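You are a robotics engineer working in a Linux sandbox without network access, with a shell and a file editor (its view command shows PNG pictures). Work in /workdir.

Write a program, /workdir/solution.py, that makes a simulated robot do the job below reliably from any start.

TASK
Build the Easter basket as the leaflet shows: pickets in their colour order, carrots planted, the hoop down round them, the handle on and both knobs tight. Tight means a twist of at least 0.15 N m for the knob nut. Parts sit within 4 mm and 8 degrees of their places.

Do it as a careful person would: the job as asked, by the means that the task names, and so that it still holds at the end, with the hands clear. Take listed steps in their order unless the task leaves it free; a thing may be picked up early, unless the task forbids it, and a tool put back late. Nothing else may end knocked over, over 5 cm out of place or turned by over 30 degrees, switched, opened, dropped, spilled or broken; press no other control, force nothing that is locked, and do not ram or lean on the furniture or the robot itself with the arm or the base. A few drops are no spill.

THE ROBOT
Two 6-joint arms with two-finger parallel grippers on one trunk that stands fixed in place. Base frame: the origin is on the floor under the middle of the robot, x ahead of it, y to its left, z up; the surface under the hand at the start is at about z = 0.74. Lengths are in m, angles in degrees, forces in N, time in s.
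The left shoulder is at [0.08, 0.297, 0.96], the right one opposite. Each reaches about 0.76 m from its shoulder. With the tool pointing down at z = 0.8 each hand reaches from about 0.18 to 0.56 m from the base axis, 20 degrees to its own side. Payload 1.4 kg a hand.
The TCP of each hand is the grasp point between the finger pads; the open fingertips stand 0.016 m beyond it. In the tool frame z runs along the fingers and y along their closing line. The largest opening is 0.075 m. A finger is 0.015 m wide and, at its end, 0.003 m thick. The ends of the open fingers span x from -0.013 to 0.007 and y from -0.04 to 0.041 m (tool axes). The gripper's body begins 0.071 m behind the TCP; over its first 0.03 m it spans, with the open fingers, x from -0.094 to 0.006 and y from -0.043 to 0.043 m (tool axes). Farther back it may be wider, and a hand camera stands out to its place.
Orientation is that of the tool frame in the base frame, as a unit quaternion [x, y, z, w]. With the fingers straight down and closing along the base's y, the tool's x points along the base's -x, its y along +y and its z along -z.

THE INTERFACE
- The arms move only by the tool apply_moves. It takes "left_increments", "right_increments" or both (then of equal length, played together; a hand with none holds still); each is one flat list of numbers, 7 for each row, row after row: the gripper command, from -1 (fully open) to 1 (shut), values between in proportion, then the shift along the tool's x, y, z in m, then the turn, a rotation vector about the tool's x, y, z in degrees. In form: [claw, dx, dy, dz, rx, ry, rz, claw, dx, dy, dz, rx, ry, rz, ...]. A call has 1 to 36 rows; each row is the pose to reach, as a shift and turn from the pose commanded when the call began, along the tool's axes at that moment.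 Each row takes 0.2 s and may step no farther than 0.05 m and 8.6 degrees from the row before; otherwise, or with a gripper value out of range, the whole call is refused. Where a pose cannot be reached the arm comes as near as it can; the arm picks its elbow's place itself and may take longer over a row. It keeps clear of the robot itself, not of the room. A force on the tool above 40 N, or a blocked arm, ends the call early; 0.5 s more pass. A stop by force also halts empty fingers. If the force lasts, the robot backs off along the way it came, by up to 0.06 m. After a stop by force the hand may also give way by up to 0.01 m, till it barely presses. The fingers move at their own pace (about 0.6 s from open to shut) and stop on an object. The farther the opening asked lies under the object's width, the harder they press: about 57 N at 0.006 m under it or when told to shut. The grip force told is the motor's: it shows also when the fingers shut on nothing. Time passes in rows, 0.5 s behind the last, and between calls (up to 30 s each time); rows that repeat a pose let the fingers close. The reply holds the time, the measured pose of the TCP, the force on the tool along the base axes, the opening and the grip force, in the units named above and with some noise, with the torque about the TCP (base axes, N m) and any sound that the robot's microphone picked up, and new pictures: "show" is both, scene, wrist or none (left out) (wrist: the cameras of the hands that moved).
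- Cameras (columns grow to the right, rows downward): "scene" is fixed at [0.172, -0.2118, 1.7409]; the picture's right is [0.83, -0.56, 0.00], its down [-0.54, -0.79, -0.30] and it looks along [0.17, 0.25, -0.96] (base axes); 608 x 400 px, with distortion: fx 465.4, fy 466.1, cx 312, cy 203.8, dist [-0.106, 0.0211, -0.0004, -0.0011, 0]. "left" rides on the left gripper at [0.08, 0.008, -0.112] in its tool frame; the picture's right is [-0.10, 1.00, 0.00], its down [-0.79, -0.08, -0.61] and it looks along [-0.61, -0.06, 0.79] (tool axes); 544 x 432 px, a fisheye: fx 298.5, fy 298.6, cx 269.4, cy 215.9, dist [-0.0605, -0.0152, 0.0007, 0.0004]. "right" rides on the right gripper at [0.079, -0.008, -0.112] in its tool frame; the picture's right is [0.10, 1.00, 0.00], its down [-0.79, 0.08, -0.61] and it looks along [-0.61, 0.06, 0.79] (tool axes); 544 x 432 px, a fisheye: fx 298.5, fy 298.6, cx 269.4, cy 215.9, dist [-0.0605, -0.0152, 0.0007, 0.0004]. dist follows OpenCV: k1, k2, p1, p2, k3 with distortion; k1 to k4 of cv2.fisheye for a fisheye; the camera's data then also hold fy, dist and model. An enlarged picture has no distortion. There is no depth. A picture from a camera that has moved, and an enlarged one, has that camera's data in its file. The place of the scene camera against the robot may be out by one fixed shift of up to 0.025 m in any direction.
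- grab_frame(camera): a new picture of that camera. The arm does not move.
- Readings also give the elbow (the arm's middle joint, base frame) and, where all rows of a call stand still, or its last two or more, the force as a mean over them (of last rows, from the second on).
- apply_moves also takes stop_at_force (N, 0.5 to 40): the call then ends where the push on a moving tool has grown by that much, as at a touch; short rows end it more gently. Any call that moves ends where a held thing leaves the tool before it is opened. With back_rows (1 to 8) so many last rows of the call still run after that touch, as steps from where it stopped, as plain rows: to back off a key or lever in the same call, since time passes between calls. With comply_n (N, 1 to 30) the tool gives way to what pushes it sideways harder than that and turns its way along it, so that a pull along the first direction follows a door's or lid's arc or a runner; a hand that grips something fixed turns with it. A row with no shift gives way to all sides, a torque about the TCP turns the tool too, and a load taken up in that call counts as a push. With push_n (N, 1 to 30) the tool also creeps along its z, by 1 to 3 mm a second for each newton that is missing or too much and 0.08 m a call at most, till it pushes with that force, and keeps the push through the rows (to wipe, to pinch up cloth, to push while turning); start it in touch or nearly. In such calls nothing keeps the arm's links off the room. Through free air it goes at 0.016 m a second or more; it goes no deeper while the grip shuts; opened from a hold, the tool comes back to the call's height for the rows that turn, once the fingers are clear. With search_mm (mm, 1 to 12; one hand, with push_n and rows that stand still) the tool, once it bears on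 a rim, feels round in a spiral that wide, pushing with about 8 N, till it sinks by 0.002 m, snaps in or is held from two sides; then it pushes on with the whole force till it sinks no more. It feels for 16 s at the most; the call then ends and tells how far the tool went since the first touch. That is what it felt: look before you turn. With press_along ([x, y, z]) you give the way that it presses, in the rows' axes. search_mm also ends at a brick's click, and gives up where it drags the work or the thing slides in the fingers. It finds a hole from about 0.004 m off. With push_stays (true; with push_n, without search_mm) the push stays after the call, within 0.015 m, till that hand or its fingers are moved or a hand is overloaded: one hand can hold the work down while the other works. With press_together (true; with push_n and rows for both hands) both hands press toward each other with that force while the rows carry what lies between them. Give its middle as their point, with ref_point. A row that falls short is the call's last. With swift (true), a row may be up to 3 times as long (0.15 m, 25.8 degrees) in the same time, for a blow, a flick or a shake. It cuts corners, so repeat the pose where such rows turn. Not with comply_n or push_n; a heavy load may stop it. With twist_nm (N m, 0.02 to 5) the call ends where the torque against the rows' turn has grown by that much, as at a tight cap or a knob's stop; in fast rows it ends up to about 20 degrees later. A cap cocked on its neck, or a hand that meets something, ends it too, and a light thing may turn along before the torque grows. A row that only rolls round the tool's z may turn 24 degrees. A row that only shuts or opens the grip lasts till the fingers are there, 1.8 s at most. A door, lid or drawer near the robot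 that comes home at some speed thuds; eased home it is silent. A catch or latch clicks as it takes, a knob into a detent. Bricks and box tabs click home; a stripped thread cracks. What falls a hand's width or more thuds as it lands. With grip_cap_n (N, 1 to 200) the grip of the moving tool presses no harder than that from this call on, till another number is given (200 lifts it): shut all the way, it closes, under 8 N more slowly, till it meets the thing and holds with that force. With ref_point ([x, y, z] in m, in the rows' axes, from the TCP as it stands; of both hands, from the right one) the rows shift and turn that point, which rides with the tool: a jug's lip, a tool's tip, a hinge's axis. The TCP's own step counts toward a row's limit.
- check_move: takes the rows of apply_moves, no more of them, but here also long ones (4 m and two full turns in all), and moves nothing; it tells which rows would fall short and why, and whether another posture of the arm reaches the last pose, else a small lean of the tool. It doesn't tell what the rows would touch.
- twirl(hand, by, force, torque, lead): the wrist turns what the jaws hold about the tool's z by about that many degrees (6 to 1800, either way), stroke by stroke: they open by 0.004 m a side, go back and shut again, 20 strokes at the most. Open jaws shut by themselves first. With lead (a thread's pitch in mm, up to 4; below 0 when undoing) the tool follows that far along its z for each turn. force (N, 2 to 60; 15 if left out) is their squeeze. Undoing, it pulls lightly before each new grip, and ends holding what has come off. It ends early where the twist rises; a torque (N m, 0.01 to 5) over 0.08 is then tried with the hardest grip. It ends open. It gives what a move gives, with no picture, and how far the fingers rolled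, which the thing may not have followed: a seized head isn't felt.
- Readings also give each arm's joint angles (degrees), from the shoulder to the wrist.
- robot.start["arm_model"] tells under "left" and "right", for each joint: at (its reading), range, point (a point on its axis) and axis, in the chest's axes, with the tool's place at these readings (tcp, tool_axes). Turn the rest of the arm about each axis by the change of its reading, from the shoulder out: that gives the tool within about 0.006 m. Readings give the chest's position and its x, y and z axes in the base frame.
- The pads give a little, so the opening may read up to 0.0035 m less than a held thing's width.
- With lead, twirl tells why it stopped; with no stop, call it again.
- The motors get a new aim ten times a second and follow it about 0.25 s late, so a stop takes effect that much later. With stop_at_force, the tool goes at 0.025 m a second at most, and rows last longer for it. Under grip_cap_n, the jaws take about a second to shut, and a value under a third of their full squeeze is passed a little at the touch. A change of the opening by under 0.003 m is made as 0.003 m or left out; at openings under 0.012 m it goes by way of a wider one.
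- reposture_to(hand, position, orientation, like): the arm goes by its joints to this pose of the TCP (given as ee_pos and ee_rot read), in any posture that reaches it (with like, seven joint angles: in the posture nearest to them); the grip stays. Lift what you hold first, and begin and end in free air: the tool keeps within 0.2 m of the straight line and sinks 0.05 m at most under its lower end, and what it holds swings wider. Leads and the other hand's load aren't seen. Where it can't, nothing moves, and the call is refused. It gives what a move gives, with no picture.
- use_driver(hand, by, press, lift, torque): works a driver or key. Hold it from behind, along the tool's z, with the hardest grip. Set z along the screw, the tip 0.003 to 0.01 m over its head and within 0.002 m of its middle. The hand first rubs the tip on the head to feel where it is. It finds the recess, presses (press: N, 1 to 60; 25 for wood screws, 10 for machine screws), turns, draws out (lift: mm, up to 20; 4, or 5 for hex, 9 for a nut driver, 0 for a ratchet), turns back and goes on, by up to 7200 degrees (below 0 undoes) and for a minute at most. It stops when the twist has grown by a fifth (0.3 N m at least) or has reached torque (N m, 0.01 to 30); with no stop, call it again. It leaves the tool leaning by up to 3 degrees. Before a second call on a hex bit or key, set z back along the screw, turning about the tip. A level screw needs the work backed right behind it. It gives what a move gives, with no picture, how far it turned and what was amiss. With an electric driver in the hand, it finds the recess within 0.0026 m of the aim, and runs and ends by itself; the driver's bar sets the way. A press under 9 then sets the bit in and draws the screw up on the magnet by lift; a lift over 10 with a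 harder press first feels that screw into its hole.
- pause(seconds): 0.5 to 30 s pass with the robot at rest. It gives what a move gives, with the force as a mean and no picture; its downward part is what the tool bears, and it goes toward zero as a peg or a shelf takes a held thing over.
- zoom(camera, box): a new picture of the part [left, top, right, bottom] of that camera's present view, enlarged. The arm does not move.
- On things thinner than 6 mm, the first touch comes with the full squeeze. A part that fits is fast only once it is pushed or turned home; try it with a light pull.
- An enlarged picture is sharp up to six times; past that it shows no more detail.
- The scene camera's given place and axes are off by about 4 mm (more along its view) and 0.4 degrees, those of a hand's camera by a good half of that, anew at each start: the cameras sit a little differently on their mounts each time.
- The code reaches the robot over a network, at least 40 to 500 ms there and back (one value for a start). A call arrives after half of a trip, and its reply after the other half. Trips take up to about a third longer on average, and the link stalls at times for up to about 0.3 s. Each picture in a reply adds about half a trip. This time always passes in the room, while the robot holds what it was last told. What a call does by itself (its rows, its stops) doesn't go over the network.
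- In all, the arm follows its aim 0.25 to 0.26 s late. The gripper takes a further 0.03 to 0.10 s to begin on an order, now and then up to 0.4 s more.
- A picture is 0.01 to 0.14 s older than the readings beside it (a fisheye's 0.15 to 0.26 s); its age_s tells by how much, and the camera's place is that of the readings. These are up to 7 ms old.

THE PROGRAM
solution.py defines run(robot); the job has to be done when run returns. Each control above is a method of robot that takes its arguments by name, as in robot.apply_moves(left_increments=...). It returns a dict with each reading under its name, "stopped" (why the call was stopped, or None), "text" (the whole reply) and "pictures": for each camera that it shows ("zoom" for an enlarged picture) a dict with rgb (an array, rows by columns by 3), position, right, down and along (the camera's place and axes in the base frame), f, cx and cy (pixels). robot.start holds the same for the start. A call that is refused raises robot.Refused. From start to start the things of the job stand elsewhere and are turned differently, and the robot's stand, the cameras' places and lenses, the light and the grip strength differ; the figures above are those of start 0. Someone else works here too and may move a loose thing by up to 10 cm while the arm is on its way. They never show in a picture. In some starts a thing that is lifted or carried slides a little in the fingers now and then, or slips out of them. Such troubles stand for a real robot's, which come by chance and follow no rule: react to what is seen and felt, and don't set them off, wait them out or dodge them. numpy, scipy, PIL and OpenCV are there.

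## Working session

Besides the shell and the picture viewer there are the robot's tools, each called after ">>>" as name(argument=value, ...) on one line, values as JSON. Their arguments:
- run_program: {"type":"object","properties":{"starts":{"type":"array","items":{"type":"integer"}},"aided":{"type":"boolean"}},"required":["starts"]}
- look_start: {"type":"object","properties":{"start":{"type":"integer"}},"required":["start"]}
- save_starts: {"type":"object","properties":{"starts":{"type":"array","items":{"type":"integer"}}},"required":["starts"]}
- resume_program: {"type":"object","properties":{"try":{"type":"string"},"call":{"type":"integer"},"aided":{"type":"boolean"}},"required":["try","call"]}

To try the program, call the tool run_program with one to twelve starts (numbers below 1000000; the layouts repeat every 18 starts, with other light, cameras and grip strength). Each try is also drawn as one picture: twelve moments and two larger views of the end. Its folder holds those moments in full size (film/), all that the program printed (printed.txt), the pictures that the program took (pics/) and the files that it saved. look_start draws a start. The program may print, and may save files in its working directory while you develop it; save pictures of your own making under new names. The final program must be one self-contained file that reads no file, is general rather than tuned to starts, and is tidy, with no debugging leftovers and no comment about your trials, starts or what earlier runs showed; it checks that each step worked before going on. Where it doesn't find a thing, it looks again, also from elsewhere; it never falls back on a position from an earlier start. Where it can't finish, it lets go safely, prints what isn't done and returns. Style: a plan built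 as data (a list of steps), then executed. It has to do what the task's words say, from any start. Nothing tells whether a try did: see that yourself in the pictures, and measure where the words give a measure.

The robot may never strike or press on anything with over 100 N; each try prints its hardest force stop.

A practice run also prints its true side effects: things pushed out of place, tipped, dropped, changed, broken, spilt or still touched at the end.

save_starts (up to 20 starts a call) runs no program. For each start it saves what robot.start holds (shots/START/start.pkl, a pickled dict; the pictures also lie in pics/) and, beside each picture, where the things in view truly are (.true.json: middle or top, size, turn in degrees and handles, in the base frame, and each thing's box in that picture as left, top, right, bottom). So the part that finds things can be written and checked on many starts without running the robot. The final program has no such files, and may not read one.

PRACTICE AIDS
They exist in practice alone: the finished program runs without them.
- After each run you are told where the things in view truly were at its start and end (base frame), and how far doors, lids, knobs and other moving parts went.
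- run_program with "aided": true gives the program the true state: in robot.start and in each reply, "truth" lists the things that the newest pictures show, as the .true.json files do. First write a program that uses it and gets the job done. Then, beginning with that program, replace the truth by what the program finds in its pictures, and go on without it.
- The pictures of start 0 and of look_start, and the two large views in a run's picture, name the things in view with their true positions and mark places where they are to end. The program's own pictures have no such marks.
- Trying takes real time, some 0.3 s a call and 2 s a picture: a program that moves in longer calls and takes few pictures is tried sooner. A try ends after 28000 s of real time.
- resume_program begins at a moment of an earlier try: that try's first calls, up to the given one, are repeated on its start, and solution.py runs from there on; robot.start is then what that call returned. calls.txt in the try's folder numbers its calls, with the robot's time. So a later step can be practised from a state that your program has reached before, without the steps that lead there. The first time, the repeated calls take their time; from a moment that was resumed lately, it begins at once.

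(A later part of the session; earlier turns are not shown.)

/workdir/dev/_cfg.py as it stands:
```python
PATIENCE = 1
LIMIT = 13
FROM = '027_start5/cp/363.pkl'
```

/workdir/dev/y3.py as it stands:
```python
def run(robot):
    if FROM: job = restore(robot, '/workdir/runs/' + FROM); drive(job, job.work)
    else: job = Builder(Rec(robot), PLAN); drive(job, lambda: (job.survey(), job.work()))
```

```bash
cd /workdir && ls && wc -l src/*.py dev/*.py && cat mk.sh build.sh lg.sh
```

```text
bak
build.sh
dev
lg.sh
mk.sh
pics
runs
sheet.py
shots
solution.py
src
start0
v
   215 src/a_geometry.py
   159 src/b_parts.py
   332 src/c_sight.py
    47 src/d_arm.py
   212 src/e_belief.py
   191 src/f_hand.py
   124 src/g_cell.py
   119 src/h_plan.py
   180 src/i_job.py
   126 src/j_hands.py
   124 src/k_build.py
     3 dev/_cfg.py
    16 dev/a1.py
     4 dev/a2.py
    16 dev/a3.py
    20 dev/a4.py
    13 dev/b1.py
    21 dev/b2.py
    19 dev/b3.py
    20 dev/c1.py
    46 dev/c2.py
    13 dev/c3.py
    47 dev/c4.py
    23 dev/cam0.py
    16 dev/d1.py
    38 dev/dv.py
    21 dev/e1.py
    29 dev/e2.py
    30 dev/e3.py
    48 dev/e4.py
     4 dev/ed.py
    21 dev/f1.py
    21 dev/f2.py
    25 dev/f3.py
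    10 dev/g1.py
    11 dev/h1.py
     7 dev/h2.py
     6 dev/h3.py
    17 dev/h4.py
    15 dev/h5.py
    16 dev/h6.py
     9 dev/h7.py
    23 dev/kin0.py
    59 dev/log.py
    17 dev/m1.py
     8 dev/m2.py
    14 dev/m3.py
     8 dev/m4.py
    12 dev/m5.py
    54 dev/rec.py
    20 dev/replay.py
    37 dev/setup.py
    32 dev/t1.py
    10 dev/t2.py
    14 dev/t3.py
    11 dev/t4.py
     8 dev/t5.py
    15 dev/t6.py
    14 dev/t7.py
    11 dev/t8.py
    34 dev/ts.py
    28 dev/u1.py
    11 dev/u2.py
    13 dev/u3.py
    12 dev/u4.py
    61 dev/x1.py
    28 dev/x2.py
    95 dev/x3.py
    42 dev/x4.py
    16 dev/x5.py
    44 dev/xlib.py
     6 dev/y1.py
    14 dev/y2.py
     3 dev/y3.py
    28 dev/y4.py
  3236 total
#!/bin/sh
# mk.sh LIMIT [run call]
cd /workdir; if [ -n "$2" ]; then F="'$(basename runs/$2_*)/cp/$3.pkl'"; else F=None; fi
printf "PATIENCE = ${P:-1}\nLIMIT = $1\nFROM = $F\n" > dev/_cfg.py
./build.sh dev/rec.py dev/log.py dev/_cfg.py ${MAIN:-dev/y3.py}
#!/bin/sh
cd /workdir && cat src/[a-y]_*.py "$@" > solution.py && python3 -c "import ast;ast.parse(open('/workdir/solution.py').read())"
#!/bin/sh
# lg.sh run from to : log without the sightings
grep -v " see " /workdir/runs/$1_*/log.txt | cut -c1-150 | sed -n "${2:-1},${3:-\$}p"
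```

```bash
cd /workdir && cat src/a_geometry.py src/b_parts.py
```

```text
import collections
import contextlib
import copy
import functools
import itertools

import cv2
import numpy as np
from scipy.linalg import block_diag
from scipy.optimize import linear_sum_assignment
from scipy.spatial import ConvexHull, cKDTree
from scipy.spatial.transform import Rotation

MM = 1e-3
DEG = np.pi / 180
TABLE = 0.74
HANDS = ("left", "right")


# ---------------------------------------------------------------- poses

def pose(rotation=None, position=None):
    out = np.eye(4)
    if rotation is not None:
        out[:3, :3] = rotation
    if position is not None:
        out[:3, 3] = position
    return out


def shift(x=0.0, y=0.0, z=0.0):
    return pose(None, (x, y, z))


def turn(vector):
    return cv2.Rodrigues(np.asarray(vector, float))[0]


def turn_vector(rotation):
    return Rotation.from_matrix(rotation).as_rotvec()


def about(axis, degrees):
    return pose(turn(np.eye(3)["xyz".index(axis)] * degrees * DEG))


def inverse(a):
    return pose(a[:3, :3].T, -a[:3, :3].T @ a[:3, 3])


def carry(a, points):
    return np.asarray(points) @ a[:3, :3].T + a[:3, 3]


def nudged(a, step):
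    """The pose a, shifted by step[:3] and turned by step[3:] in its own axes."""
    return a @ pose(turn(step[3:]), step[:3])


def gap(a, b):
    """The step that nudges a into b."""
    d = inverse(a) @ b
    return np.r_[d[:3, 3], turn_vector(d[:3, :3])]


def blend(a, b, part):
    return nudged(a, gap(a, b) * part)


def lying(x, y, yaw, z=TABLE):
    return shift(x, y, z) @ about("z", yaw)


def yaw_of(a):
    return np.arctan2(a[1, 0], a[0, 0]) / DEG


def lean_of(a):
    return np.arccos(np.clip(a[2, 2], -1, 1)) / DEG


def wrapped(degrees, period=360):
    return (degrees + period / 2) % period - period / 2


def unit(v):
    return v / (np.linalg.norm(v, axis=-1, keepdims=True) + 1e-12)


# ---------------------------------------------------------------- shapes

def block(x, y, z):
    return np.array(list(itertools.product(x, y, z)), float)


def ring(radius, z, x=0.0, y=0.0, n=24):
    a = np.arange(n) * 2 * np.pi / n
    return np.c_[x + radius * np.cos(a), y + radius * np.sin(a), np.full(n, float(z))]


def lathe(profile, x=0.0, y=0.0, n=24):
    return np.vstack([ring(r, z, x, y, n) for r, z in profile])


def extruded(outline, y0, y1):
    return np.array([(x, y, z) for x, z in outline for y in (y0, y1)], float)


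def rectangle(x, y, z, length, width):
    corners = ((-1, -1), (1, -1), (1, 1), (-1, 1))
    return np.array([(x + i * length / 2, y + j * width / 2, z) for i, j in corners])


class Solid:
    """A convex piece of one paint, from its corners in mm."""

    def __init__(self, paint, corners):
        self.paint = paint
        hull = ConvexHull(corners * MM)
        self.corners = hull.points[hull.vertices]
        self.planes = np.unique(hull.equations.round(6), axis=0)
        self.middle = (self.corners.min(0) + self.corners.max(0)) / 2
        self.radius = np.linalg.norm(self.corners - self.middle, axis=1).max()
        self.faces, self.edges = hull.points[hull.simplices], []
        normals = hull.equations[:, :3]
        for i, (face, others) in enumerate(zip(hull.simplices, hull.neighbors)):
            for k, j in enumerate(others):
                if i < j and normals[i] @ normals[j] < 0.99999:
                    self.edges.append((*hull.points[np.delete(face, k)], normals[i], normals[j]))

    def distance(self, points):
        return (points @ self.planes[:, :3].T + self.planes[:, 3]).max(-1)

    def crossing(self, eye, rays, grown):
        """Where the lines eye + t * rays enter and leave the solid, grown by that much."""
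        rate = rays @ self.planes[:, :3].T
        t = (grown - self.planes[:, :3] @ eye - self.planes[:, 3]) / np.where(abs(rate) < 1e-9, 1e-9, rate)
        return np.where(rate < 0, t, -np.inf).max(1), np.where(rate >= 0, t, np.inf).min(1)


class Shape:
    """A rigid thing: convex solids, and the rims of upright holes (corners in mm, anticlockwise).

    Its girth is known to within `give`. Glossy faces lose their colour at a grazing sight.
    """

    def __init__(self, solids, holes=(), spacing=3 * MM, grain=4 * MM, give=0.1 * MM, glossy=False):
        self.solids, self.grain, self.grazing = solids, grain, 0.17 * glossy
        rows = []
        for solid in solids:
            for a, b, *faces in solid.edges:
                lower, upper = sorted(faces, key=lambda normal: normal[2])
                crease = solid.paint == "white" and upper[2] > 0.5 and lower[2] < 0.3
                rows += [(p, unit(b - a), upper, lower, solid, crease) for p in self._along(a, b, spacing)]
        outside = len(rows)
        for solid, rim in holes:
            for a, b in zip(rim * MM, np.roll(rim, -1, 0) * MM):
                wall = np.cross((0, 0, 1), unit(b - a))
                rows += [(p, unit(b - a), (0, 0, 1), wall, solid, True) for p in self._along(a, b, spacing)]
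        self.point, self.tangent, self.face, self.other = (np.array([r[k] for r in rows], float) for k in range(4))
        self.owner = np.array([solids.index(r[4]) for r in rows])
        self.rim, self.hole = np.array([r[5] for r in rows]), np.arange(len(rows)) >= outside
        self.paint = np.array([r[4].paint for r in rows])
        self.exposed = np.ones(len(rows), bool)
        for k, solid in enumerate(solids):
            self.exposed &= (self.owner == k) | (solid.distance(self.point) > 0.2 * MM)
        self.corners = np.vstack([s.corners for s in solids])
        self.middle = (self.corners.min(0) + self.corners.max(0)) / 2
        self.size = np.linalg.norm(np.ptp(self.corners, axis=0))
        self.swelling = 1 + np.array([1, 1, 0]) * give / abs(self.corners).max(0)

    @staticmethod
    def _along(a, b, spacing):
        n = max(1, round(np.linalg.norm(b - a) / spacing))
        return a + np.outer((np.arange(n) + 0.5) / n, b - a)

    def skin(self):
        """Points all over the surface, about a grain apart."""
        points = [self.corners]
        for a, b, c in (face for solid in self.solids for face in solid.faces):
            n = int(max(np.linalg.norm(b - a), np.linalg.norm(c - a)) / self.grain) + 1
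            u, v = np.nonzero(np.add.outer(np.arange(n + 1), np.arange(n + 1)) <= n)
            points.append(a + np.outer(u, b - a) / n + np.outer(v, c - a) / n)
        points = np.vstack(points)
        return points[np.unique(np.floor(points / self.grain), axis=0, return_index=True)[1]]

    def outline(self, eye):
        """The edge samples that can show against something else, as seen from eye."""
        sight = unit(eye - self.point)
        a, b = (self.face * sight).sum(1), (self.other * sight).sum(1)
        border = (a * b < 0) & ~self.hole & (np.maximum(a, b) > self.grazing)
        index = np.flatnonzero(self.exposed & (border | (self.rim & (a > 0.2))))
        outward = self.other[index] + self.face[index] * ~(self.rim & (a > 0))[index, None]
        across = unit(np.cross(self.tangent[index], sight[index]))
        return index, across * np.sign((across * outward).sum(1))[:, None]


class Body:
    """Shapes that move together, each at its place in the body's axes."""

    def __init__(self, parts):
        planes = [s.planes @ inverse(at) for shape, at in parts for s in shape.solids]
        self.planes = np.vstack(planes).astype(np.float32)
        self.first = np.cumsum([0] + [len(p) for p in planes[:-1]])
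        self.corners = np.vstack([carry(at, shape.corners) for shape, at in parts])
        self.low, self.high = self.corners.min(0), self.corners.max(0)

    def clearance(self, at, cloud, enough=30 * MM, floor=TABLE):
        """How far the body at that pose stays from the cloud's points and the table."""
        lowest = (self.corners @ at[2, :3]).min() + at[2, 3]
        points = carry(inverse(at), cloud[cloud[:, 2] > lowest - enough])
        points = points[((points > self.low - enough) & (points < self.high + enough)).all(1)]
        distances = self.planes[:, :3] @ points.T.astype(np.float32) + self.planes[:, 3:]
        return min(np.maximum.reduceat(distances, self.first).min(initial=enough), lowest - floor)


# ---------------------------------------------------------------- the kit (mm)

PLATE, HOLE_DEPTH = 18.0, 12.0
POST_X, SHOULDER, POST_TOP, STUD_TOP = 78.0, 64.0, 135.0, 152.0
ROW_Y, SLOT_X, HOLE_X = 43.0, (-46.5, -15.5, 15.5, 46.5), (-40.0, 0.0, 40.0)
PICKET_LENGTH, HANDLE_FOOT = 91.0, 8.0
COLOURS = ("pink", "yellow", "blue", "lilac")
DOWN = pose(np.diag([-1.0, 1.0, -1.0]))


def at_mm(x=0.0, y=0.0, z=0.0):
    return shift(x * MM, y * MM, z * MM)


RACK_SLOTS = [at_mm(x, y, 6) @ about("z", 90) for x in (-66, -22, 22, 66) for y in (-26, 26)]
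RACK_HOLES = [at_mm(x, 0, 6) for x in (-56, 0, 56)]


def base_shape():
    plate = Solid("wood", block((-92, 92), (-54, 54), (0, PLATE)))
    solids = [plate]
    for x in (-POST_X, POST_X):
        solids += [Solid("wood", lathe(((8.5, PLATE), (8.5, SHOULDER)), x)),
                   Solid("wood", lathe(((5.15, SHOULDER), (5.15, POST_TOP - 0.4)), x)),
                   Solid("brass", lathe(((2.9, POST_TOP), (2.9, STUD_TOP - 1.5), (1.8, STUD_TOP)), x))]
    holes = [(plate, rectangle(x, y, PLATE, 25.8, 5.7)) for x in SLOT_X for y in (-ROW_Y, ROW_Y)]
    return Shape(solids, holes + [(plate, ring(6, PLATE, x, n=16)) for x in HOLE_X])


def picket_shape(colour):
    outline = ((-12.5, 0), (12.5, 0), (12.5, 77.3), (0, PICKET_LENGTH), (-12.5, 77.3))
    return Shape([Solid(colour, extruded(outline, -2.5, 2.5))], spacing=1.5 * MM, glossy=True)


def hoop_shape():
    ends = [Solid("white", block((s * 64.2, s * 92), (-47, 47), (0, 14))) for s in (-1, 1)]
    rails = [Solid("white", block((-92, 92), (s * 47, s * 51.5), (0, 14))) for s in (-1, 1)]
    return Shape(ends + rails, [(end, ring(5.9, 14, s * POST_X)) for end, s in zip(ends, (-1, 1))])


def handle_shape():
    ends = [Solid("white", block((s * 64, s * 92), (-9, 9), (0, HANDLE_FOOT))) for s in (-1, 1)]
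    xs = np.linspace(-64, 64, 17)
    zs = 26 * np.cos(xs / 64 * np.pi / 2) ** 2
    arch = [Solid("white", extruded(((a, c), (b, d), (a, c + HANDLE_FOOT), (b, d + HANDLE_FOOT)), -9, 9))
            for a, b, c, d in zip(xs, xs[1:], zs, zs[1:])]
    return Shape(ends + arch, [(end, ring(3.65, HANDLE_FOOT, s * POST_X)) for end, s in zip(ends, (-1, 1))])


def nut_shape():
    profile = ((9.3, 0), (13.5, 4.6), (13.5, 15.7), (9.75, 21), (4, 23))
    return Shape([Solid("green", lathe(profile, n=32))], spacing=1.5 * MM)


@functools.lru_cache(maxsize=None)
def carrot_shape(opening=None):
    """The felt carrot; fingers at that opening (mm) flatten it along its y."""
    flat = (1, np.clip((opening + 1.7) / 24, 0.4, 1) if opening else 1, 1)
    shape = Shape([Solid("carrot", lathe(((4.8, 9), (10, 45), (11.55, 70.5), (9.5, 77))) * flat),
                   Solid("carrot", lathe(((4.8, 0), (4.8, 9))) * flat),
                   Solid("green", lathe(((5, 77), (10.5, 95), (10.5, 103)), n=10) * flat)],
                  spacing=2 * MM, give=(0.7 if opening else 0.25) * MM)
    shape.exposed &= shape.paint == "carrot"
    return shape


def rack_shape(length, width):
    return Shape([Solid("rack", block((-length / 2, length / 2), (-width / 2, width / 2), (0, 18.7)))])


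def trunk_shape():
    """What the hands must keep out of near the robot itself, in the base frame."""
    shoulders = [lathe(((70, 885), (70, 1070)), 60, y, n=12) for y in (-300, 300)]
    solids = [block((100, 178), (-500, 500), (835, 885)), lathe(((60, 885), (60, 1200)), n=8), *shoulders]
    return Shape([Solid("trunk", corners) for corners in solids], spacing=1.0, grain=14 * MM)


def backdrop_shape():
    """The room that the leaning leaflet may take up behind the kit."""
    return Shape([Solid("leaflet", extruded(((0, 0), (150, 260), (152, 259), (2, 0)), -450, 450))], spacing=1.0, grain=14 * MM)


@functools.lru_cache(maxsize=None)
def hand_shape(opening):
    """The fingers at an opening in mm, the gripper's body, the wrist and the camera, in tool axes."""
    knee, waist, root = ((-21, -4, 0, 5), (6, -10.5, 0, 7.5)), (-48, -28, 2.7, 14), (-48, -60, 4, 24)
    pieces = (((-3, 16, 0, 2.8), (6, 16, 0, 2.8), *knee),
              (*knee, waist, root, (6, -50, 3, 24), (6, -60, 4, 24)),
              (waist, root, (-72, -42, 3, 20), (-96, -47, 4, 24), (-96, -60, 4, 24)))
    corners = [np.array([(x, side * (opening / 2 + y), z) for x, z, *ys in piece for y in ys])
               for side in (-1, 1) for piece in pieces]
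    wide = max(opening / 2 + 24, 37)
    corners += [block((-96, 6), (-wide, wide), (-71, -60)), block((-94, 6), (-43, 43), (-101, -71)),
                lathe(((38, -205), (38, -101)), -44, n=8), block((-10, 70), (-12, 12), (-140, -112)),
                block((68, 104), (-24, 24), (-140, -114))]
    shape = Shape([Solid("finger", c) for c in corners], spacing=2.5 * MM, grain=9 * MM)
    shape.exposed &= (shape.point[:, 2] > -36 * MM) & (shape.point[:, 0] > -45 * MM)
    return shape


def grasp_frame(yaw=0.0, tilt=0.0, roll=0.0):
    """Fingers down, the camera looking toward `yaw`, the tips then swung forward by `tilt` and aside by `roll`."""
    return about("z", yaw) @ about("y", -tilt) @ about("x", roll) @ DOWN


class Grasp:
    """A way to hold a thing: the fingertips reach `past` mm beyond `point`, where it is `width` mm thick."""

    def __init__(self, point, frame, past, width, cost=0.0, squash=0.0, rough=False):
        self.at = at_mm(*point) @ frame @ at_mm(z=past - 16)
        self.width, self.cost, self.rough = width, cost, rough
        self.open, self.shut, self.approach = width + 14, width - squash - 3 if squash else 0, 35.0
        self.holding = width - squash - 3.5, width + 3 + 4 * rough


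class Kind:
    """A sort of thing: its shape, the turns that leave it the same, how it comes to lie and how it is held."""

    def __init__(self, name, shape, turns, rests=(), grasps=()):
        self.name, self.shape, self.grasps = name, shape, list(grasps)
        self.paint = shape.solids[0].paint
        self.variants = np.array([about("z", a) for a in np.arange(turns) * 360 / turns])
        self.round = turns > 2
        self.rests = [self.grounded(rest) for rest in (np.eye(4), *rests)]
        for grasp in self.grasps:
            x, y, z = carry(inverse(grasp.at), shape.skin).T / MM
            grasp.approach = max(grasp.approach, 30 - z[(abs(x + 3) < 12) & (abs(y) < 20)].min())

    def grounded(self, rest):
        """Turned like that, with its middle over the origin and its lowest point at height 0."""
        x, y, _ = carry(rest, self.shape.middle)
        return shift(-x, -y, -carry(rest, self.shape.corners)[:, 2].min()) @ rest


def kinds():
    tilts = range(0, 50, 5)
    by_faces = [Grasp((0, 0, 77), grasp_frame(0, t), 10, 5, abs(t - 8) / 25) for t in range(-15, 50, 5)]
    by_edges = [Grasp((0, 0, 60), grasp_frame(90, t), 8, 25, abs(t - 10) / 30, rough=True) for t in tilts]
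    by_edges += [Grasp((0, 0, 60), grasp_frame(90, t), past, 25, 2, rough=True) for t, past in ((-90, 1.5), (-55, -2), (-45, -3.5), (65, 0.5), (90, 1.5))]
    made = [Kind(colour + " picket", picket_shape(colour), 2, [about("x", 90)], by_faces + by_edges) for colour in COLOURS]
    made += [
        Kind("carrot", carrot_shape(), 24, [about("x", 83)],
             [Grasp((0, 0, 63), grasp_frame(0, t), 8, 22.5, abs(t - 10) / 30, squash=9) for t in range(-50, 75, 10)]),
        Kind("hoop", hoop_shape(), 2, [],
             [Grasp((0, 49.25, 7), grasp_frame(yaw, t), 4 - t / 12, 4.5, t / 20) for yaw in (0, 180) for t in tilts]),
        Kind("handle", handle_shape(), 2, [about("x", 90), about("x", 180) @ about("y", 21)],
             [Grasp((0, 0, 30), grasp_frame(0, t, roll), 8, 18, t / 20 + abs(roll) / 8, rough=roll != 0)
              for t in tilts for roll in (0, -10, 10, -20, 20, -30, 30)]),
        Kind("knob nut", nut_shape(), 24, [about("x", 90), about("x", 180)],
             [Grasp((0, 0, 10), grasp_frame(0, t), 6.5 - t / 15, 27, abs(t - 5) / 20) for t in range(-45, 60, 5)]),
        Kind("base", base_shape(), 2, [],
             [Grasp((POST_X, 0, 118), grasp_frame(yaw, t), 10, 10.4, t / 30) for yaw in range(0, 360, 15) for t in range(0, 60, 10)]),
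        Kind("picket rack", rack_shape(170, 100), 2),
        Kind("carrot rack", rack_shape(160, 48), 2),
        Kind("trunk", trunk_shape(), 1),
        Kind("backdrop", backdrop_shape(), 1)]
    return {kind.name: kind for kind in made}
```

```bash
cd /workdir && cat src/c_sight.py src/d_arm.py
```

```text
# ---------------------------------------------------------------- pictures

# A paint is a stretch in (log red/green, log blue/green) against the table's, its spread, and a range of log brightness.
PAINTS = {
    "wood": ((0.21, -0.28), (0.30, -0.42), 0.04, (-0.6, 1.1)),
    "brass": ((0.16, -0.35), (0.28, -0.80), 0.07, (-0.9, 1.2)),
    "rack": ((0.22, -0.06), (0.40, -0.30), 0.04, (-1.4, 0.2)),
    "carrot": ((0.44, -0.16), (0.72, -0.70), 0.06, (-1.2, 0.9)),
    "green": ((-0.35, -0.40), (-0.62, -0.55), 0.13, (-1.4, 0.8)),
    "blue": ((-0.32, 0.26), (-0.48, 0.42), 0.09, (-0.9, 1.0)),
    "yellow": ((0.14, -0.75), (0.26, -1.35), 0.08, (-0.9, 1.0)),
    "pink": ((0.40, 0.22), (0.53, 0.12), 0.065, (-0.9, 1.0)),
    "lilac": ((0.20, 0.42), (0.29, 0.31), 0.06, (-0.9, 1.0)),
    "white": ((0.01, 0.01), (0.09, -0.08), 0.035, (-0.2, 2.0)),
    "finger": ((0.0, 0.06), (0.12, -0.08), 0.07, (-2.5, -0.3)),
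}
DIRECTIONS = 12


def tones(rgb):
    light = np.log(rgb + 6.0)
    return np.stack([light[..., 0] - light[..., 1], light[..., 2] - light[..., 1], light.mean(-1)], -1)


def misfit(tone, paint, shade=0.0):
    """How many spreads a tone lies from a paint; shade admits faces that are that much darker."""
    (u, v), (u1, v1), spread, (dark, bright) = PAINTS[paint]
    x, y, light = tone[..., 0] - u, tone[..., 1] - v, tone[..., 2]
    part = np.clip((x * (u1 - u) + y * (v1 - v)) / ((u1 - u) ** 2 + (v1 - v) ** 2), 0, 1)
    light = np.maximum(dark - shade - light, 0) + np.maximum(light - bright, 0)
    return np.sqrt(((x - part * (u1 - u)) ** 2 + (y - part * (v1 - v)) ** 2) / spread ** 2 + (light / 0.1) ** 2)


def sampled(image, pixels):
    flat = pixels.astype(np.float32).reshape(-1, pixels.shape[-2], 2)
    out = cv2.remap(image, flat, None, cv2.INTER_LINEAR, borderMode=cv2.BORDER_REPLICATE)
    return out.reshape(pixels.shape[:-1] + image.shape[2:])


class Lens:
    def __init__(self, picture):
        self.focal = np.array([picture["f"], picture.get("fy", picture["f"])], float)
        self.centre = np.array([picture["cx"], picture["cy"]], float)
        self.model, self.dist = picture.get("model"), picture.get("dist")
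        self.size = np.array(picture["rgb"].shape[1::-1])
        u, _, v = np.linalg.svd(np.array([picture["right"], picture["down"], picture["along"]]).T)
        self.told = pose(u @ v, picture["position"])

    def project(self, points):
        x, y, z, k = points[..., 0], points[..., 1], points[..., 2], self.dist
        if self.model == "fisheye":
            r = np.hypot(x, y) + 1e-12
            angle = np.minimum(np.arctan2(r, z), 1.3)
            a2 = angle * angle
            scale = angle * (1 + a2 * (k[0] + a2 * (k[1] + a2 * (k[2] + a2 * k[3])))) / r
            u, v = x * scale, y * scale
        else:
            u, v = x / np.maximum(z, 1e-3), y / np.maximum(z, 1e-3)
            if self.model:
                r2 = np.minimum(u * u + v * v, 2.0)
                scale = 1 + r2 * (k[0] + r2 * (k[1] + r2 * k[4]))
                u, v = (u * scale + 2 * k[2] * u * v + k[3] * (r2 + 2 * u * u),
                        v * scale + k[2] * (r2 + 2 * v * v) + 2 * k[3] * u * v)
        return np.stack([u, v], -1) * self.focal + self.centre

    def shows(self, points, border=3):
        pixels = self.project(points)
        inside = ((pixels > border) & (pixels < self.size - 1 - border)).all(-1)
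        return inside & (points[..., 2] > 0.53 * np.linalg.norm(points, axis=-1))


class View(Lens):
    def __init__(self, camera, picture, balance):
        super().__init__(picture)
        self.camera, self.balance = camera, balance
        self.rgb = cv2.GaussianBlur(picture["rgb"].astype(np.float32), (0, 0), 0.7)
        self.tone = (tones(self.rgb) - balance).astype(np.float32)
        self._painted, self._borders = {}, {}

    def painted(self, paint):
        if paint not in self._painted:
            mask = 1 / (1 + (misfit(self.tone, paint) / 2.2) ** 6)
            if paint == "white":
                light = cv2.GaussianBlur(self.tone[..., 2], (0, 0), 1.0)
                size = int(self.focal[0] * (0.06 if self.camera == "scene" else 0.3))
                around = cv2.morphologyEx(light, cv2.MORPH_OPEN, np.ones((size, size), np.uint8))
                mask = mask * np.clip((light - np.maximum(around, -0.15) - 0.14) / 0.16, 0, 1)
            self._painted[paint] = mask.astype(np.float32)
        return self._painted[paint]

    def borders(self, paint, reach):
        """For each direction, how near a pixel is to a border of that paint facing that way (half size)."""
        if (paint, reach) not in self._borders:
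            smooth = cv2.GaussianBlur(self.painted(paint), (0, 0), 1.0)
            dx, dy = (cv2.Sobel(smooth, cv2.CV_32F, *d, scale=-1 / 8) for d in ((1, 0), (0, 1)))
            strength = np.hypot(dx, dy) + 1e-6
            disc = cv2.getStructuringElement(cv2.MORPH_ELLIPSE, (reach // 2 * 2 + 1,) * 2)
            maps = []
            for a in np.arange(DIRECTIONS) * 2 * np.pi / DIRECTIONS:
                facing = np.clip(((dx * float(np.cos(a)) + dy * float(np.sin(a))) / strength - 0.75) * 6, 0, 1)
                edge = cv2.dilate(np.minimum(strength * 7, 1) * facing, np.ones((2, 2), np.uint8))[::2, ::2]
                edge = cv2.GaussianBlur(cv2.dilate(edge, disc), (0, 0), 0.3 + reach / 4)
                maps.append(np.pad(edge, 1))
            self._borders[paint, reach] = np.array(maps)
        return self._borders[paint, reach]


def table_tone(picture):
    """The commonest greyish tone on the work area."""
    lens = Lens(picture)
    grid = np.stack(np.meshgrid(np.arange(0.25, 0.6, 0.012), np.arange(-0.3, 0.25, 0.012), [TABLE]), -1)
    points = carry(inverse(lens.told), grid.reshape(-1, 3))
    image = cv2.GaussianBlur(picture["rgb"].astype(np.float32), (0, 0), 1.0)
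    found = tones(sampled(image, lens.project(points[lens.shows(points)])))
    found = found[(found[:, 2] > np.log(62)) & (abs(found[:, :2] - (0, -0.04)) < 0.17).all(1)]
    if len(found) < 30:
        return np.array([0.0, -0.04, 4.65])
    near = np.linalg.norm((found[:, None] - found) / (0.03, 0.03, 0.15), axis=-1) < 1
    return found[near[near.sum(1).argmax()]].mean(0)


# ---------------------------------------------------------------- fitting shapes to pictures

class Outline:
    """The samples of a shape's outline that a view should show, with the shape at `place` in its axes.

    `others` may hide it: each is a shape, its pose, and whether that is given in the first shape's axes.
    """

    def __init__(self, view, shape, place, others, limit, margin=1.5 * MM):
        index, outward = shape.outline(inverse(place)[:3, 3])
        points = carry(place, shape.point[index])
        keep = view.shows(points)
        self.whole = len(index)
        for k, (other, at, rides) in enumerate([(shape, place, False), *others]):
            at = place @ at if rides else at
            keep[keep] = self._free(shape, index[keep], points[keep], other, at, margin if k else None)
        self.count = int(keep.sum())
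        chosen = np.flatnonzero(keep)
        if self.count > limit:
            chosen = chosen[np.sort(np.random.default_rng(0).permutation(self.count)[:limit])]
        index, outward = index[chosen], outward[chosen]
        self.point, self.paint, self.rim = shape.point[index], shape.paint[index], shape.rim[index]
        self.owner, self.face = shape.owner[index], shape.face[index]
        self.pixel = view.project(carry(place, self.point))
        along = unit(view.project(carry(place, self.point + 0.1 * MM * shape.tangent[index])) - self.pixel)
        normal = along[:, ::-1] * (1, -1)
        out = view.project(carry(place, self.point + 0.1 * MM * outward)) - self.pixel
        self.normal = normal * np.sign((normal * out).sum(1))[:, None]
        self.scale = np.linalg.norm(out, axis=1) / (0.1 * MM)
        moved = [view.project(carry(nudged(place, step), self.point)) - self.pixel for step in np.eye(6) * 1e-5]
        self.slope = (np.stack(moved, -1) * self.normal[..., None]).sum(1) / 1e-5
        self.swell = ((view.project(carry(place, self.point * shape.swelling)) - self.pixel) * self.normal).sum(1)

    @staticmethod
    def _free(shape, index, points, other, at, margin):
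        """Not behind the other shape, nor in front of the same paint."""
        back = inverse(at)
        eye, rays = back[:3, 3], points @ back[:3, :3].T
        length = np.linalg.norm(rays, axis=1)
        free = np.ones(len(index), bool)
        for k, solid in enumerate(other.solids):
            to = solid.middle - eye
            near = np.flatnonzero(to @ to - (rays @ to / length) ** 2 < (solid.radius + 6 * MM) ** 2)
            if margin is None:
                near = near[shape.owner[index[near]] != k]
            if len(near):
                enter, leave = solid.crossing(eye, rays[near], 0.3 * MM if margin is None else margin)
                hides = (enter < 1 - (1 * MM + 2 * (margin or 0)) / length[near]) & (enter > 0)
                blends = (shape.paint[index[near]] == solid.paint) & ~shape.rim[index[near]] & (leave > 1)
                free[near[(enter < leave) & (hides | blends)]] = False
        return free

    def doubt(self, spread):
        return np.sqrt(np.maximum((self.slope @ spread * self.slope).sum(1), 1e-9))

    def candidates(self, view, reach):
        """Along each sample's normal: where colour steps lie (pixels), and how well each suits its paint."""
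        steps = np.arange(-reach - 3, reach + 4)
        lines = self.pixel[:, None] + self.normal[:, None] * steps[:, None]
        side = (self.normal[:, ::-1] * (1, -1))[:, None]
        colour = np.mean([sampled(view.rgb, lines + k * side) for k in (-1.5, 0, 1.5)], axis=0)
        change = colour[:, 2:] - colour[:, :-2]
        change = np.sqrt(((change - 0.5 * change.mean(-1, keepdims=True)) ** 2).sum(-1))
        before, here, after = change[:, 1:-3], change[:, 2:-2], change[:, 3:-1]
        offset = steps[3:-3] + 0.5 * (before - after) / np.minimum(before - 2 * here + after, -1e-6)
        tone = tones(colour) - view.balance
        inner, outer = tone[:, :-6], tone[:, 6:]
        contrast = np.linalg.norm((inner - outer) * (1.5, 1.5, 1), axis=-1)
        score = ((here >= before) & (here > after)) * np.clip((contrast - 0.05) / 0.15, 0, 1)
        score = score * np.clip(here / (change.max(1, keepdims=True) * 0.25 + 2.5), 0, 1)
        self.blind = np.zeros(len(score), bool)
        for paint in set(self.paint):
            rows = self.paint == paint
            sides = np.array([inner[rows, reach], outer[rows, reach]])
            self.blind[rows] = ((misfit(sides, paint) < 2.5) & ((sides[..., 2] > 0.1) | (paint != "white"))).all(0)
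            better = misfit(outer[rows], paint) - misfit(inner[rows], paint)
            brighter = (inner[rows, :, 2] - outer[rows, :, 2]) * (5 * self.rim[rows, None] - 2 * (paint == "finger"))
            suits = np.clip(0.5 + np.clip(better / 2, -1, 1.5) + np.clip(brighter, -0.5, 0.7), 0.03, 1)
            score[rows] *= suits / (1 + (misfit(inner[rows], paint, 0.6) / 3.5) ** 4)
        return np.where(score > 0, offset, 0), score


class Fit:
    """A shape's pose in a camera's axes, and what the picture alone tells of a further nudge."""

    def __init__(self, place, information=None, pull=None, share=0.0, fair=0.0, count=0, seen=0.0):
        self.place, self.information, self.pull = place, information, pull
        self.share, self.fair, self.count, self.seen = share, fair, count, seen

    def surprise(self, expected, spread, looser):
        """How much less the picture disagrees with the expected pose once that is doubted more (chi squared)."""
        pull = self.pull - self.information @ gap(self.place, expected)
        tight, loose = (pull @ c @ np.linalg.solve(self.information @ c + np.eye(6), pull) for c in (spread, spread + looser))
        return loose - tight


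def search(view, shape, guess, spread, others, rng):
    """Coarse poses of a shape whose place is too unsure for its edges to be followed."""
    outline = Outline(view, shape, guess, others, 120)
    if outline.count < 8:
        return [guess]
    doubt = np.percentile(outline.doubt(spread), 75)
    if doubt < 3:
        return [guess]
    values, axes = np.linalg.eigh(spread)
    root = axes * np.sqrt(np.maximum(values, 0))
    bins = np.round(np.arctan2(outline.normal[:, 1], outline.normal[:, 0]) / (2 * np.pi) * DIRECTIONS)
    bins = bins.astype(int) % DIRECTIONS
    draws, width = rng.normal(size=(1500, 6)) * 1.2, 0.35
    for reach in [r for r in (16, 8, 4) if r < doubt * 0.7] + [2, 2]:
        steps = draws @ root.T
        points = Rotation.from_rotvec(steps[:, 3:]).as_matrix() @ outline.point.T + steps[:, :3, None]
        cell = np.rint(view.project(carry(guess, points.transpose(0, 2, 1))) / 2).astype(int) + 1
        score = -0.004 * (draws ** 2).sum(1)
        for paint in set(outline.paint):
            maps, rows = view.borders(paint, reach), outline.paint == paint
            u, v = (np.clip(cell[:, rows, k], 0, maps.shape[2 - k] - 1) for k in (0, 1))
            score += maps[bins[rows], v, u].sum(1) / len(bins)
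        best = draws[np.argsort(-score)[:25]]
        width = min(width, 0.7 * reach / doubt)
        noise = rng.normal(size=(700, 6)) * width * rng.choice((0.5, 1, 2.5), (700, 1))
        draws = np.vstack([best, best[rng.integers(0, 25, 700)] + noise])
    starts = [best[0]]
    for draw in best[1:]:
        if len(starts) < 2 and np.abs(outline.slope @ root @ (draw - starts[0])).mean() > 4:
            starts.append(draw)
    return [nudged(guess, root @ draw) for draw in starts]


def follow(view, shape, start, guess, spread, others):
    """Pull the shape's outline onto the picture's edges; the seventh unknown is its girth."""
    place, prior, girth = start, block_diag(np.linalg.inv(spread + np.eye(6) * 1e-12), 1), 0.0
    for reach, widths in ((12, (5, 4, 3, 2.5)), (7, (2.5, 2, 1.5)), (4, (1.5, 1.2, 1, 1))):
        outline = Outline(view, shape, place, others, 450)
        if outline.count < 8:
            return Fit(place, count=outline.count)
        offset, score = outline.candidates(view, reach)
        variance = (0.5 ** 2 + (0.12 * MM * outline.scale) ** 2) * max(1, len(score) / 60)
        home, step, slope = np.r_[gap(place, guess), 0], np.r_[np.zeros(6), girth], np.c_[outline.slope, outline.swell]
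        for width in widths:
            width = np.hypot(width, 0.12 * MM * outline.scale)[:, None]
            like = score * np.exp(-0.5 * ((offset - (slope @ step)[:, None]) / width) ** 2)
            weight = like / (like.sum(1, keepdims=True) + 0.15) / variance[:, None]
            information = slope.T * weight.sum(1) @ slope
            pull = slope.T @ (weight * offset).sum(1)
            step = np.linalg.solve(information + prior, pull + prior @ home)
        place, girth = nudged(place, step[:6]), step[6]
    shared = information[:6, 6] / (information[6, 6] + 1)
    pull, information = pull[:6] - shared * pull[6], information[:6, :6] - np.outer(shared, information[6, :6])
    found, worth = np.minimum(like.max(1) * 1.5, 1), np.where((outline.paint == "white") & ~outline.rim, 0.3, 1)
    fit = Fit(place, information, pull - information @ step[:6], found @ worth / worth.sum(),
              found @ worth / (np.maximum(found, ~outline.blind) @ worth + 1e-6), outline.count, outline.count / outline.whole)
    fit.outline, fit.like = outline, like
    return fit


def track(view, shape, guess, spread, others=()):
    starts = search(view, shape, guess, spread, others, np.random.default_rng(1))
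    return max((follow(view, shape, s, guess, spread, others) for s in starts), key=lambda fit: fit.share)


# ---------------------------------------------------------------- searching the table

GRID = 4 * MM
AREA = np.stack(np.meshgrid(np.arange(0.12, 0.78, GRID), np.arange(-0.52, 0.46, GRID), indexing="ij"), -1)


def cell_of(points):
    """The indices into AREA of these points."""
    index = np.rint((points[..., :2] - AREA[0, 0]) / GRID).astype(int)
    return tuple(np.clip(index[..., k], 0, AREA.shape[k] - 1) for k in (0, 1))


def stencil(kind, rest):
    """Points on a resting thing's paint and points just round it, with the weight of each."""
    rng, skin = np.random.default_rng(0), kind.shape.skin
    on = carry(rest, skin[np.min([s.distance(skin) for s in kind.shape.solids if s.paint == kind.paint], 0) < 0.1 * MM])
    round_it = rng.uniform(on.min(0) - 12 * MM, on.max(0) + 12 * MM, (1500, 3))
    round_it[:, 2] = np.median(on[:, 2])
    apart = cKDTree(on[:, :2]).query(round_it[:, :2])[0]
    on, round_it = rng.permutation(on)[:70], round_it[(apart > 7 * MM) & (apart < 12 * MM)][:50]
    return np.vstack([on, round_it]), np.r_[np.full(len(on), 1 / len(on)), np.full(len(round_it), -1 / len(round_it))]


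def likely_poses(view, camera, kind, rests, allowed, count=4):
    """Where in the allowed part of AREA the paint in a view best suits a thing that lies in one of these ways."""
    mask, back, margin = cv2.GaussianBlur(view.painted(kind.paint), (0, 0), 1.2), inverse(camera), 32

    @functools.lru_cache(maxsize=None)
    def layer(level):
        points = carry(back, np.dstack([AREA, np.full(allowed.shape, TABLE + level * GRID)]))
        return np.pad(sampled(mask, view.project(points)) * view.shows(points), margin)

    best, poses, which = np.zeros(allowed.shape, np.float32), [], np.zeros(allowed.shape, int)
    for rest in rests:
        points, weights = stencil(kind, rest)
        period = 360 / len(kind.variants) if abs(rest[2, 2]) > 0.999 else 360
        for yaw in np.arange(0, period, 6 * MM / np.linalg.norm(points[:, :2], axis=1).max() / DEG):
            score = np.zeros_like(best)
            for (i, j, level), weight in zip(np.rint(carry(about("z", yaw), points) / GRID).astype(int), weights):
                score += float(weight) * layer(level)[margin + i:, margin + j:][:best.shape[0], :best.shape[1]]
            which[score > best], best = len(poses), np.maximum(best, score)
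            poses.append(about("z", yaw) @ rest)
    best, found = best * allowed, []
    while len(found) < count and best.max() > 0.3:
        peak = np.unravel_index(best.argmax(), best.shape)
        found.append(shift(*AREA[peak], TABLE) @ poses[which[peak]])
        best[np.linalg.norm(AREA - AREA[peak], axis=-1) < 20 * MM] = 0
    return found


# ---------------------------------------------------------------- the arms' geometry

SHOULDER_AT = {"left": np.array([0.06, 0.3, 0.96]), "right": np.array([0.06, -0.3, 0.96])}
UPPER_ARM, FOREARM, FOREARM_BEND = 0.264, np.hypot(0.245, 0.06), np.arctan2(0.245, 0.06) / DEG
WRIST_LINK, HAND_LENGTH, CRANK = 0.074, 0.1663, 0.044
JOINT_LOW = np.array([-140, -88, -180, -88, -88, -118])
JOINT_HIGH = np.array([140, 118, 175, 88, 88, 118])


def links(hand, q):
    """The frames of the six joints and of the tool, at joint angles q (degrees)."""
    steps = (pose(None, SHOULDER_AT[hand]) @ about("z", q[0]), shift(0.02) @ about("y", q[1]),
             shift(z=UPPER_ARM) @ about("y", q[2] - 90), shift(0.245, 0, 0.06) @ about("y", q[3] - 90),
             shift(z=-WRIST_LINK) @ about("x", q[4]), about("z", q[5]), shift(-CRANK, 0, -HAND_LENGTH) @ DOWN)
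    return list(itertools.accumulate(steps, np.matmul))


def tool_at(hand, q):
    return links(hand, q)[-1]


def joints_for(hand, tools):
    """Joint angles for one tool pose or a stack of them; too far a pose gives an overstretched elbow."""
    x, y, z, p = (tools[..., :3, k] for k in range(4))
    wrist = p - HAND_LENGTH * z - CRANK * x - SHOULDER_AT[hand]
    swing = np.arctan2(wrist[..., 1], wrist[..., 0])
    out = np.stack([np.cos(swing), np.sin(swing), 0 * swing], -1)
    side = np.stack([-np.sin(swing), np.cos(swing), 0 * swing], -1)
    pitch = np.arctan2(-(z * out).sum(-1), -z[..., 2])
    r = np.hypot(wrist[..., 0], wrist[..., 1]) - 0.02 + WRIST_LINK * np.sin(pitch)
    h = wrist[..., 2] + WRIST_LINK * np.cos(pitch)
    cosine = (r * r + h * h - UPPER_ARM ** 2 - FOREARM ** 2) / (2 * UPPER_ARM * FOREARM)
    bend = np.arccos(np.clip(cosine, -1, 1))
    shoulder = np.arctan2(r, h) - np.arctan2(FOREARM * np.sin(bend), UPPER_ARM + FOREARM * np.cos(bend))
    elbow = bend + (90 - FOREARM_BEND) * DEG
    q = [swing, shoulder, elbow - np.maximum(cosine - 1, 0), pitch + np.pi - shoulder - elbow,
         np.arcsin(np.clip((z * side).sum(-1), -1, 1)), np.arctan2(-(x * side).sum(-1), (y * side).sum(-1))]
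    return np.stack(q, -1) / DEG


def slack_of(q):
    """Degrees left to the nearest joint limit; toward the stretched elbow, 2 mm of reach count as a degree."""
    bend = (q[..., 2] - 90 + FOREARM_BEND) * DEG
    stretch = np.where(bend > 0, 1 - np.cos(bend), bend) * UPPER_ARM * FOREARM / (UPPER_ARM + FOREARM)
    return np.minimum(np.minimum(q - JOINT_LOW, JOINT_HIGH - q).min(-1), stretch / (2 * MM) - 0.6)
```

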